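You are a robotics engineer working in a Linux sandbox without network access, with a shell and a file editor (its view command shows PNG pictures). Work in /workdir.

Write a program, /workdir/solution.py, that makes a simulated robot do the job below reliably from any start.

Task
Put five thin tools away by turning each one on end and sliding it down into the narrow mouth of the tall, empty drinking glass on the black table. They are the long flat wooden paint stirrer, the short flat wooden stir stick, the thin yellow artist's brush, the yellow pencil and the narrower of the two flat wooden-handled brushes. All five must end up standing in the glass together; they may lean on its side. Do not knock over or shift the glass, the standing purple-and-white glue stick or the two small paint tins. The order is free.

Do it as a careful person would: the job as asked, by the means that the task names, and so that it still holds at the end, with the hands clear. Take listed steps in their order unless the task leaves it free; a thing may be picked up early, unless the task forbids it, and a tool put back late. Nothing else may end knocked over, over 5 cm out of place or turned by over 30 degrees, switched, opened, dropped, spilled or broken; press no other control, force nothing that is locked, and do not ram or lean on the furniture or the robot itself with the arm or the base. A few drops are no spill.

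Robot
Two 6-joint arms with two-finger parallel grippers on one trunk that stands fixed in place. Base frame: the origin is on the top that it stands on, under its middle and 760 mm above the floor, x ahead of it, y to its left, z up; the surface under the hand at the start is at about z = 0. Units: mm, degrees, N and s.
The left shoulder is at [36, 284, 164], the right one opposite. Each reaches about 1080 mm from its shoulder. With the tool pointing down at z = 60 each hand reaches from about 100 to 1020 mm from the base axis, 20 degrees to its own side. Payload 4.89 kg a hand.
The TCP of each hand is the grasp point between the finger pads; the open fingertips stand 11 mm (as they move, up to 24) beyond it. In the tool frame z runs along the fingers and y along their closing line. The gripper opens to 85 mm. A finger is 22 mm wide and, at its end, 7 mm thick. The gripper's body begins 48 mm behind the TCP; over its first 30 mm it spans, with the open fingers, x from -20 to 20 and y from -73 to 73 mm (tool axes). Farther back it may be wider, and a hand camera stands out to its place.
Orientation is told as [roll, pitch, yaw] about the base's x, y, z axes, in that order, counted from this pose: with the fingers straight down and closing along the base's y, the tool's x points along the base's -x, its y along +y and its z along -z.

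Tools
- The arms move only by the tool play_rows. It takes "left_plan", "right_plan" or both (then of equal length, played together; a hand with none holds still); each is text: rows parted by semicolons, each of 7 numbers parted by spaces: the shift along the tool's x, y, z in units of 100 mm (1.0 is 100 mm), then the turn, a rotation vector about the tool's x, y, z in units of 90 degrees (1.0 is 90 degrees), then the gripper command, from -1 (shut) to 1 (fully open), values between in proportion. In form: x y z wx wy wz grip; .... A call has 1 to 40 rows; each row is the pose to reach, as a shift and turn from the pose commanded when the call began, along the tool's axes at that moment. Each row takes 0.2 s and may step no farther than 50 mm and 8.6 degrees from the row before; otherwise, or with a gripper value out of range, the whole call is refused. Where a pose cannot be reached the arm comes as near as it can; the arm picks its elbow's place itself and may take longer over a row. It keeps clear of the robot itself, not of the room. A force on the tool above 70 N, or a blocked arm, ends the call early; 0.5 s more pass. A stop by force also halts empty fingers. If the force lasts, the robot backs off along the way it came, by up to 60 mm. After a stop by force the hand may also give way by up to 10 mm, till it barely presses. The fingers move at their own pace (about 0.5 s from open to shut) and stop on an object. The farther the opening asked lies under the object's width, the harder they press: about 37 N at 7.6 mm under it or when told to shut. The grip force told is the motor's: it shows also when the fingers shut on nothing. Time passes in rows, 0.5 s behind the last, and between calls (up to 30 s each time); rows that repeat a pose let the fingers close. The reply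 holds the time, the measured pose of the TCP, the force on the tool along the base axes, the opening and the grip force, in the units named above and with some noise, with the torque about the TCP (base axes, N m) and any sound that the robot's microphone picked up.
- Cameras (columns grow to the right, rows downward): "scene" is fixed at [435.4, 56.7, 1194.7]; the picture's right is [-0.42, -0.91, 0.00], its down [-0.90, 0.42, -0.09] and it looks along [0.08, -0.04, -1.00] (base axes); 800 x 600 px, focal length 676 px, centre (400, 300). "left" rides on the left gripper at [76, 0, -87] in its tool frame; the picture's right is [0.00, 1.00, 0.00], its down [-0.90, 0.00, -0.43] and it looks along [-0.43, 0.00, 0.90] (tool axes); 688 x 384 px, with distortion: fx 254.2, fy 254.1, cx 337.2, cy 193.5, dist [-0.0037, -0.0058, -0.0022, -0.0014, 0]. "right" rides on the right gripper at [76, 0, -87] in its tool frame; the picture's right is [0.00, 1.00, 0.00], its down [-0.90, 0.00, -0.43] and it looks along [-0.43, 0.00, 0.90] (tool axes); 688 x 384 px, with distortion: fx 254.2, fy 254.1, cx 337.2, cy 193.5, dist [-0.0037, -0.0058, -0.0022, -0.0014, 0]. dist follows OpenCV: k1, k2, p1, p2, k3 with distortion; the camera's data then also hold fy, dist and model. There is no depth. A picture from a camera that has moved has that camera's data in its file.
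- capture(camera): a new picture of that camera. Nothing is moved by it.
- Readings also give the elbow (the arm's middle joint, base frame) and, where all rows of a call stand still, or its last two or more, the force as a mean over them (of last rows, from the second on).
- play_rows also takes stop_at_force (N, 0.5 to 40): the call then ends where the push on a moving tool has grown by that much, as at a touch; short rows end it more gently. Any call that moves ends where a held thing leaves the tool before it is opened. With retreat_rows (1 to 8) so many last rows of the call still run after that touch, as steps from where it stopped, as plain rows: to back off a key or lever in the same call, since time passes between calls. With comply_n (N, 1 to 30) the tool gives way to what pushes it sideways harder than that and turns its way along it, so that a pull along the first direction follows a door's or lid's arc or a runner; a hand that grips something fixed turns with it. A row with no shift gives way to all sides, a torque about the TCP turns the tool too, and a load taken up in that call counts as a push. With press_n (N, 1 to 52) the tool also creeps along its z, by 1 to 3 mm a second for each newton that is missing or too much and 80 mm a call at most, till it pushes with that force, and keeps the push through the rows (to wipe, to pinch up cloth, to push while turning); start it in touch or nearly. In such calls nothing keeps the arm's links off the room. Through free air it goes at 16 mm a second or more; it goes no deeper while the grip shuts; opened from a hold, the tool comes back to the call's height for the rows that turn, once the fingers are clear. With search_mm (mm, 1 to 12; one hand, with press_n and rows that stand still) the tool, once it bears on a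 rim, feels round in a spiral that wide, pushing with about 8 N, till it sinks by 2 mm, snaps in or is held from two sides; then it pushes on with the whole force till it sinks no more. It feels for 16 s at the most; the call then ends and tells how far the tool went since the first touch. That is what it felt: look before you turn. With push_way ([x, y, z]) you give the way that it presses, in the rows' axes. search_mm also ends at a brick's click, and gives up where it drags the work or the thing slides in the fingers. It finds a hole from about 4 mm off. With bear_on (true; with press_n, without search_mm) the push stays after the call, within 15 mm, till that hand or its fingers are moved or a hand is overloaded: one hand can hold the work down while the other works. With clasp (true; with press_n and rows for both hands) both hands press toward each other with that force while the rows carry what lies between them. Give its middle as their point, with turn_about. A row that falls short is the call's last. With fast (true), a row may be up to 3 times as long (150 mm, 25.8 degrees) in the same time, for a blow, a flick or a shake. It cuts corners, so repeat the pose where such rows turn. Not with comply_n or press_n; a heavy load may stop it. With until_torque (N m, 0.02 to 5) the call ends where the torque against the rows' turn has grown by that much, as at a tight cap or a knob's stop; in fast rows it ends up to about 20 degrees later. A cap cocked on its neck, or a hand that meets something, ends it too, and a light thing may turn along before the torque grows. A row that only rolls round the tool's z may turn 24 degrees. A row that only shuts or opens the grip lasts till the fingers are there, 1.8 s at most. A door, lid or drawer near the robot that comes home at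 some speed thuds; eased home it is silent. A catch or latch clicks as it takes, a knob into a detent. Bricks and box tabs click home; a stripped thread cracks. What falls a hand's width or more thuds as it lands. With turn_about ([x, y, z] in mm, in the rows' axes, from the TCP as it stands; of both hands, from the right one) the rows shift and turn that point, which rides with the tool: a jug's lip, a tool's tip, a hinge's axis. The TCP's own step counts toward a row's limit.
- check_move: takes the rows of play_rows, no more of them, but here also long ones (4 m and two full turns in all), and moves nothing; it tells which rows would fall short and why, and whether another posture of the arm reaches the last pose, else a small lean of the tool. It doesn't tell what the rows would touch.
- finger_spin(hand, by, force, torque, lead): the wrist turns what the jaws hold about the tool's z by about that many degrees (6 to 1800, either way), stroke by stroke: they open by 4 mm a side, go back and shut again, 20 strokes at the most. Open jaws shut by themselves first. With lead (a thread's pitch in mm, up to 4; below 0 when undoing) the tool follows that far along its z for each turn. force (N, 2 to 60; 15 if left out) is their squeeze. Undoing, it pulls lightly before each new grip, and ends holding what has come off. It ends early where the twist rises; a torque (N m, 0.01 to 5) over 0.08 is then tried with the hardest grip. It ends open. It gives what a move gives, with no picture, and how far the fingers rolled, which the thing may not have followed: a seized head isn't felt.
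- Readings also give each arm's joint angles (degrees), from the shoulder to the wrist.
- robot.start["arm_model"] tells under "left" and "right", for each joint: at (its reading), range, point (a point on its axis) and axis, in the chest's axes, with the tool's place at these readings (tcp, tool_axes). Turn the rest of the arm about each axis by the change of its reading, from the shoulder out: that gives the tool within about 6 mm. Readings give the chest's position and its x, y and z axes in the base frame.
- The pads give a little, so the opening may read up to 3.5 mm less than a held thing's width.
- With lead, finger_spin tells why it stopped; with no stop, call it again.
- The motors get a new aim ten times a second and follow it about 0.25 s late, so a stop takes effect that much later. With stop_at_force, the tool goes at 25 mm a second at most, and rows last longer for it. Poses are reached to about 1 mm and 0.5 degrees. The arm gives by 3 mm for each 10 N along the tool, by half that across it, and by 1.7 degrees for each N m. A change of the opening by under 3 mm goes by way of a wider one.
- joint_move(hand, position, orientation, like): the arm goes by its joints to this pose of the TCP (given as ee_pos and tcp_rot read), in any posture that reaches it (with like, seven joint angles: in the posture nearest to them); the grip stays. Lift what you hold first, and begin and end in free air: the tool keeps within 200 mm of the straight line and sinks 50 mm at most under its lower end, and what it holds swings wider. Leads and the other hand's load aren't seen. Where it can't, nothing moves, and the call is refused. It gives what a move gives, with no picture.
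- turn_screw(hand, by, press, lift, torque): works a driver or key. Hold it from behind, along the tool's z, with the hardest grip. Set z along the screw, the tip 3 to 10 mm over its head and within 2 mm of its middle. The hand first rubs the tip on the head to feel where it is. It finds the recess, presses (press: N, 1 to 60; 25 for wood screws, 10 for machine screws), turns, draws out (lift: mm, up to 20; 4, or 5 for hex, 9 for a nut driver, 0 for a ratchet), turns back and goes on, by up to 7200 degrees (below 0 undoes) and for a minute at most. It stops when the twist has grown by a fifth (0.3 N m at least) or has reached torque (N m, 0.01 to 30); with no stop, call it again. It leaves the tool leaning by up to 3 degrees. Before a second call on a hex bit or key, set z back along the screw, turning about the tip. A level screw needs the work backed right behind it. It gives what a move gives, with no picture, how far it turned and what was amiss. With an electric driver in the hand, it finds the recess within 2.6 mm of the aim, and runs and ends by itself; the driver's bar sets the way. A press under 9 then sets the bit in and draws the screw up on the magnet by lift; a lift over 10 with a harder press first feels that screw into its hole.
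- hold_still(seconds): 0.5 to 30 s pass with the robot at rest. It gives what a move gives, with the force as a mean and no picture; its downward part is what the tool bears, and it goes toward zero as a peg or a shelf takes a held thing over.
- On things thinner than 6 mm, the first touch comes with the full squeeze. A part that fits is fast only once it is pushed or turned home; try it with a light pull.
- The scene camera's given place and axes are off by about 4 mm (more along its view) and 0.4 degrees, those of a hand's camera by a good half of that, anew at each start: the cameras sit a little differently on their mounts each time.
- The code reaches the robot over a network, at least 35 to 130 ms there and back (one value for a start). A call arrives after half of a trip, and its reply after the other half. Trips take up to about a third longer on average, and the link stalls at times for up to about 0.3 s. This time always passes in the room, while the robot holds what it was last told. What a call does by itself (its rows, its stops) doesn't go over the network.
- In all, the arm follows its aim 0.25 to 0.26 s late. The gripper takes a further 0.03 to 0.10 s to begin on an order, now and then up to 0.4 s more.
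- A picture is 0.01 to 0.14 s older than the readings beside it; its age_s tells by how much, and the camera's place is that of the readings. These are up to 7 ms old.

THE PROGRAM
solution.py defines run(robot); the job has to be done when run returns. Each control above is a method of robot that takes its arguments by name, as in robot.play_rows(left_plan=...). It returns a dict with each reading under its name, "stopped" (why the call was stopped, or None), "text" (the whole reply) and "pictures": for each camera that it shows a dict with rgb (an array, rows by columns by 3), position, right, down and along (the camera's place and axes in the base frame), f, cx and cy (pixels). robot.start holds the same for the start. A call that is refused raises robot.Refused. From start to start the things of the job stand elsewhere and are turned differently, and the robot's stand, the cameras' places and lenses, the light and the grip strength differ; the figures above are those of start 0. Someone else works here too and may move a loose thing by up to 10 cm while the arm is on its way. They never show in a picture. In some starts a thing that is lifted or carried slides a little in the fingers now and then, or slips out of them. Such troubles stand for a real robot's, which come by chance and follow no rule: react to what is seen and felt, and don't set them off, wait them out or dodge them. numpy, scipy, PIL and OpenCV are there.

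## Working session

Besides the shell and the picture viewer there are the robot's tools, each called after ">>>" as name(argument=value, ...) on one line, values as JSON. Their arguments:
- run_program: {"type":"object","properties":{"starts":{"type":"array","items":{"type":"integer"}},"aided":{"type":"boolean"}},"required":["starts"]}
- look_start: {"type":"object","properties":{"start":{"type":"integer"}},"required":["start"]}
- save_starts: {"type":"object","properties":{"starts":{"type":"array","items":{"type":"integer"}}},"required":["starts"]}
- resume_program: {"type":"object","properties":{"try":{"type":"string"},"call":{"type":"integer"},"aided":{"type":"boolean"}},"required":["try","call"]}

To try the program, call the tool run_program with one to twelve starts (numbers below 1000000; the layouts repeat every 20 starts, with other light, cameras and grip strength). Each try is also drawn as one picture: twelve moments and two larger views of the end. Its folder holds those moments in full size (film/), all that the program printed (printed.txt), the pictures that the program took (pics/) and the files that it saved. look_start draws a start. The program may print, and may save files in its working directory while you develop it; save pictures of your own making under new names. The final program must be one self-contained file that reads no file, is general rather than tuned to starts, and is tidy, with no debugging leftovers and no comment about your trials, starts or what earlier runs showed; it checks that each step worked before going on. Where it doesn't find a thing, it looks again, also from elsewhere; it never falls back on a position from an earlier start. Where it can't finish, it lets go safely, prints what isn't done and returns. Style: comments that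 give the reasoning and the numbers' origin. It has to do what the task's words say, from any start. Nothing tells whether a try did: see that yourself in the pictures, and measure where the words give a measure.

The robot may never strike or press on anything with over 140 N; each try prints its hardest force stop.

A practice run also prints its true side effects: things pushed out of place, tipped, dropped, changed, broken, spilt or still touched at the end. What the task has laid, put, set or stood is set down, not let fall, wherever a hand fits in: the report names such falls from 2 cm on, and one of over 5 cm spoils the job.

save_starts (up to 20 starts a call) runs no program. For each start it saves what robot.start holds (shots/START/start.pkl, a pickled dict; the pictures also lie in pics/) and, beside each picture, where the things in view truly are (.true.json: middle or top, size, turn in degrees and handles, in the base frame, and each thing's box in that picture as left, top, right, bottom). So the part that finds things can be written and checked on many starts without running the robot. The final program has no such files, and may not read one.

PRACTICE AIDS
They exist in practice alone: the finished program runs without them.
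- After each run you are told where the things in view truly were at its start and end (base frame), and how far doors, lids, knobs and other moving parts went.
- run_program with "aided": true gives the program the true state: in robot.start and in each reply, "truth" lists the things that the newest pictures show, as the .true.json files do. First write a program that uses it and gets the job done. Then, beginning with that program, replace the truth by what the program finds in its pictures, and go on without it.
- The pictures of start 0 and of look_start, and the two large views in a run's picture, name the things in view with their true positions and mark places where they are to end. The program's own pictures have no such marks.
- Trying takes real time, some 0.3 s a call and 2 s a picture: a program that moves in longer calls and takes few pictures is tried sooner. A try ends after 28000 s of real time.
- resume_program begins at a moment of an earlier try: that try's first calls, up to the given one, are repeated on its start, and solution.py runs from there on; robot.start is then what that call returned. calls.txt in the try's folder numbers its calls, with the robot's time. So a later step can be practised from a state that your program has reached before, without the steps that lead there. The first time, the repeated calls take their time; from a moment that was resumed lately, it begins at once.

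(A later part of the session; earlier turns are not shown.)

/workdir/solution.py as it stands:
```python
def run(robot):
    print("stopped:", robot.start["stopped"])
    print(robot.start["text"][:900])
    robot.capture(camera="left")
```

>>> resume_program(try="027_start505", call=231)

```text
start 505: the program ran to its end; ended at 514 s after 1 calls; force stops 0; side effects: none; picture: runs/028_start505/film.png
truly, at the start (base frame, mm): wooden paint paddle middle [450.0, 280.0, 74.0], turned -90.0 degrees; tall glass middle [563.0, 265.0, 75.0], turned 159.0 degrees; round display stand middle [554.0, -116.0, 34.0], turned -90.0 degrees; yellow artist brush middle [325.0, -114.0, 42.0], turned 0.0 degrees; pencil middle [783.0, 171.0, 4.0], turned 10.0 degrees; narrow chip brush middle [332.0, -138.0, 46.0], turned -6.0 degrees; wooden stir stick middle [780.0, 100.0, 73.0], turned -90.0 degrees; glue stick middle [931.0, 179.0, 49.0], turned 122.0 degrees; gold paint flip lid middle [561.0, -172.0, 159.0], turned to -0.0 degrees (shut 0.0, open 150.0); brown jar lid middle [611.0, -90.0, 185.0], turned -89.0 degrees; pearl paint flip lid middle [535.0, -218.0, 159.0], turned to -0.0 degrees (shut 0.0, open 150.0); black bottle cap middle [561.0, -172.0, 148.0], turned -98.0 degrees; silver paint flip lid middle [580.0, -235.0, 159.0], turned to -0.0 degrees (shut 0.0, open 150.0); black bottle cap middle [536.0, -218.0, 148.0], turned -86.0 degrees; black bottle cap middle [580.0, -235.0, 148.0], turned -70.0 degrees; silver glitter paint flip lid middle [539.0, -38.0, 159.0], turned to -0.0 degrees (shut 0.0, open 150.0)
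truly, at the end (base frame, mm): wooden paint paddle middle [450.0, 280.0, 74.0], turned -90.0 degrees; tall glass middle [563.0, 265.0, 75.0], turned 159.0 degrees; round display stand middle [554.0, -116.0, 34.0], turned -90.0 degrees; yellow artist brush middle [550.0, 249.0, 104.0], turned -126.0 degrees; pencil middle [756.0, 224.0, 4.0], turned 11.0 degrees; narrow chip brush middle [576.0, 258.0, 111.0], turned -30.0 degrees; glue stick middle [931.0, 179.0, 49.0], turned 122.0 degrees; small enamel tin middle [780.0, 100.0, 36.0], turned -90.0 degrees; glitter paint cup middle [635.0, 450.0, 22.0], turned -90.0 degrees; gold paint cup middle [535.0, 420.0, 22.0], turned -90.0 degrees; rinsing jar middle [450.0, -580.0, 58.0], turned -90.0 degrees; small enamel tin middle [450.0, 280.0, 36.0], turned -90.0 degrees; base paint jar middle [611.0, -90.0, 125.0], turned -89.0 degrees; gold glitter paint bottle middle [515.0, -7.0, 107.0], turned -93.0 degrees; black bottle cap middle [515.0, -7.0, 148.0], turned -93.0 degrees; gold glitter paint flip lid middle [515.0, -7.0, 159.0], turned to -0.0 degrees (shut 0.0, open 150.0)
truly, parts that move: gold paint flip lid turns from 0 (shut) to 150 (open) degrees: -0 at the start, -0 to -0 on the way, -0 at the end; pearl paint flip lid turns from 0 (shut) to 150 (open) degrees: -0 at the start, -0 to -0 on the way, -0 at the end; silver paint flip lid turns from 0 (shut) to 150 (open) degrees: -0 at the start, -0 to -0 on the way, -0 at the end; silver glitter paint flip lid turns from 0 (shut) to 150 (open) degrees: -0 at the start, -0 to -0 on the way, -0 at the end; gold glitter paint flip lid turns from 0 (shut) to 150 (open) degrees: -0 at the start, -0 to -0 on the way, -0 at the end
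stopped: None
t: 514.3
left_ee_pos: [821.2, 233.1, 118.7]
left_tcp_rot: [-0.1, 13.5, 8.1]
left_ft_force: [0.6, 0.1, -0.2]
left_moment: [0.04, 0.03, 0.0]
left_opening: 0.1
left_finger_force: 19.7
left_joint angles: [3.1, 52.8, 0.0, 43.7, 83.3, 87.3, 10.9]
left_elbow: [399.8, 397.4, 420.8]
right_ee_pos: [331.9, -470.9, 394.4]
right_tcp_rot: [0.9, 0.4, 0.4]
right_ft_force: [0.9, -0.7, -0.2]
right_moment: [-0.02, -0.01, -0.01]
right_opening: 85.4
right_finger_force: 0.0
right_joint angles: [-40.1, -32.7, 0.0, 105.5, 71.9, 89.5, -40.5]
right_elbow: [-109.7, -267.1, 520.8]
left joints allow a turn about the tool's z of: [180.0, -160.0]
chest position: [-0.1, 0.1, 164.2]
chest axes: [[1.0, 0.0, 0.0], [0.0, 1.0, 0.0], [0.0, 0.0, 1.0]]
```

```bash
cd /workdir && cp final_025.py solution.py && for d in runs/025_* runs/026_* runs/027_*; do cmp -s solution.py $d/solution.py || echo "differs: $d"; done; ls -d runs/025_* runs/026_* runs/027_* | wc -l; python3 -c "import ast;ast.parse(open('solution.py').read());print('parses')"; grep -n -E "open\(|truth|LOG\(|pickle|imwrite|#D" solution.py; grep -H -v "all five tools" runs/02[567]_*/printed.txt; wc -l solution.py
```

```text
20
parses
runs/025_start507/printed.txt:pencil: it slipped out of the fingers
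runs/026_start517/printed.txt:pencil: it slipped out of the fingers
runs/027_start505/printed.txt:pencil: it slipped out of the fingers
runs/027_start505/printed.txt:pencil: it slipped out of the fingers
runs/027_start505/printed.txt:recovering: the left arm was stopped on its way
1832 solution.py
```

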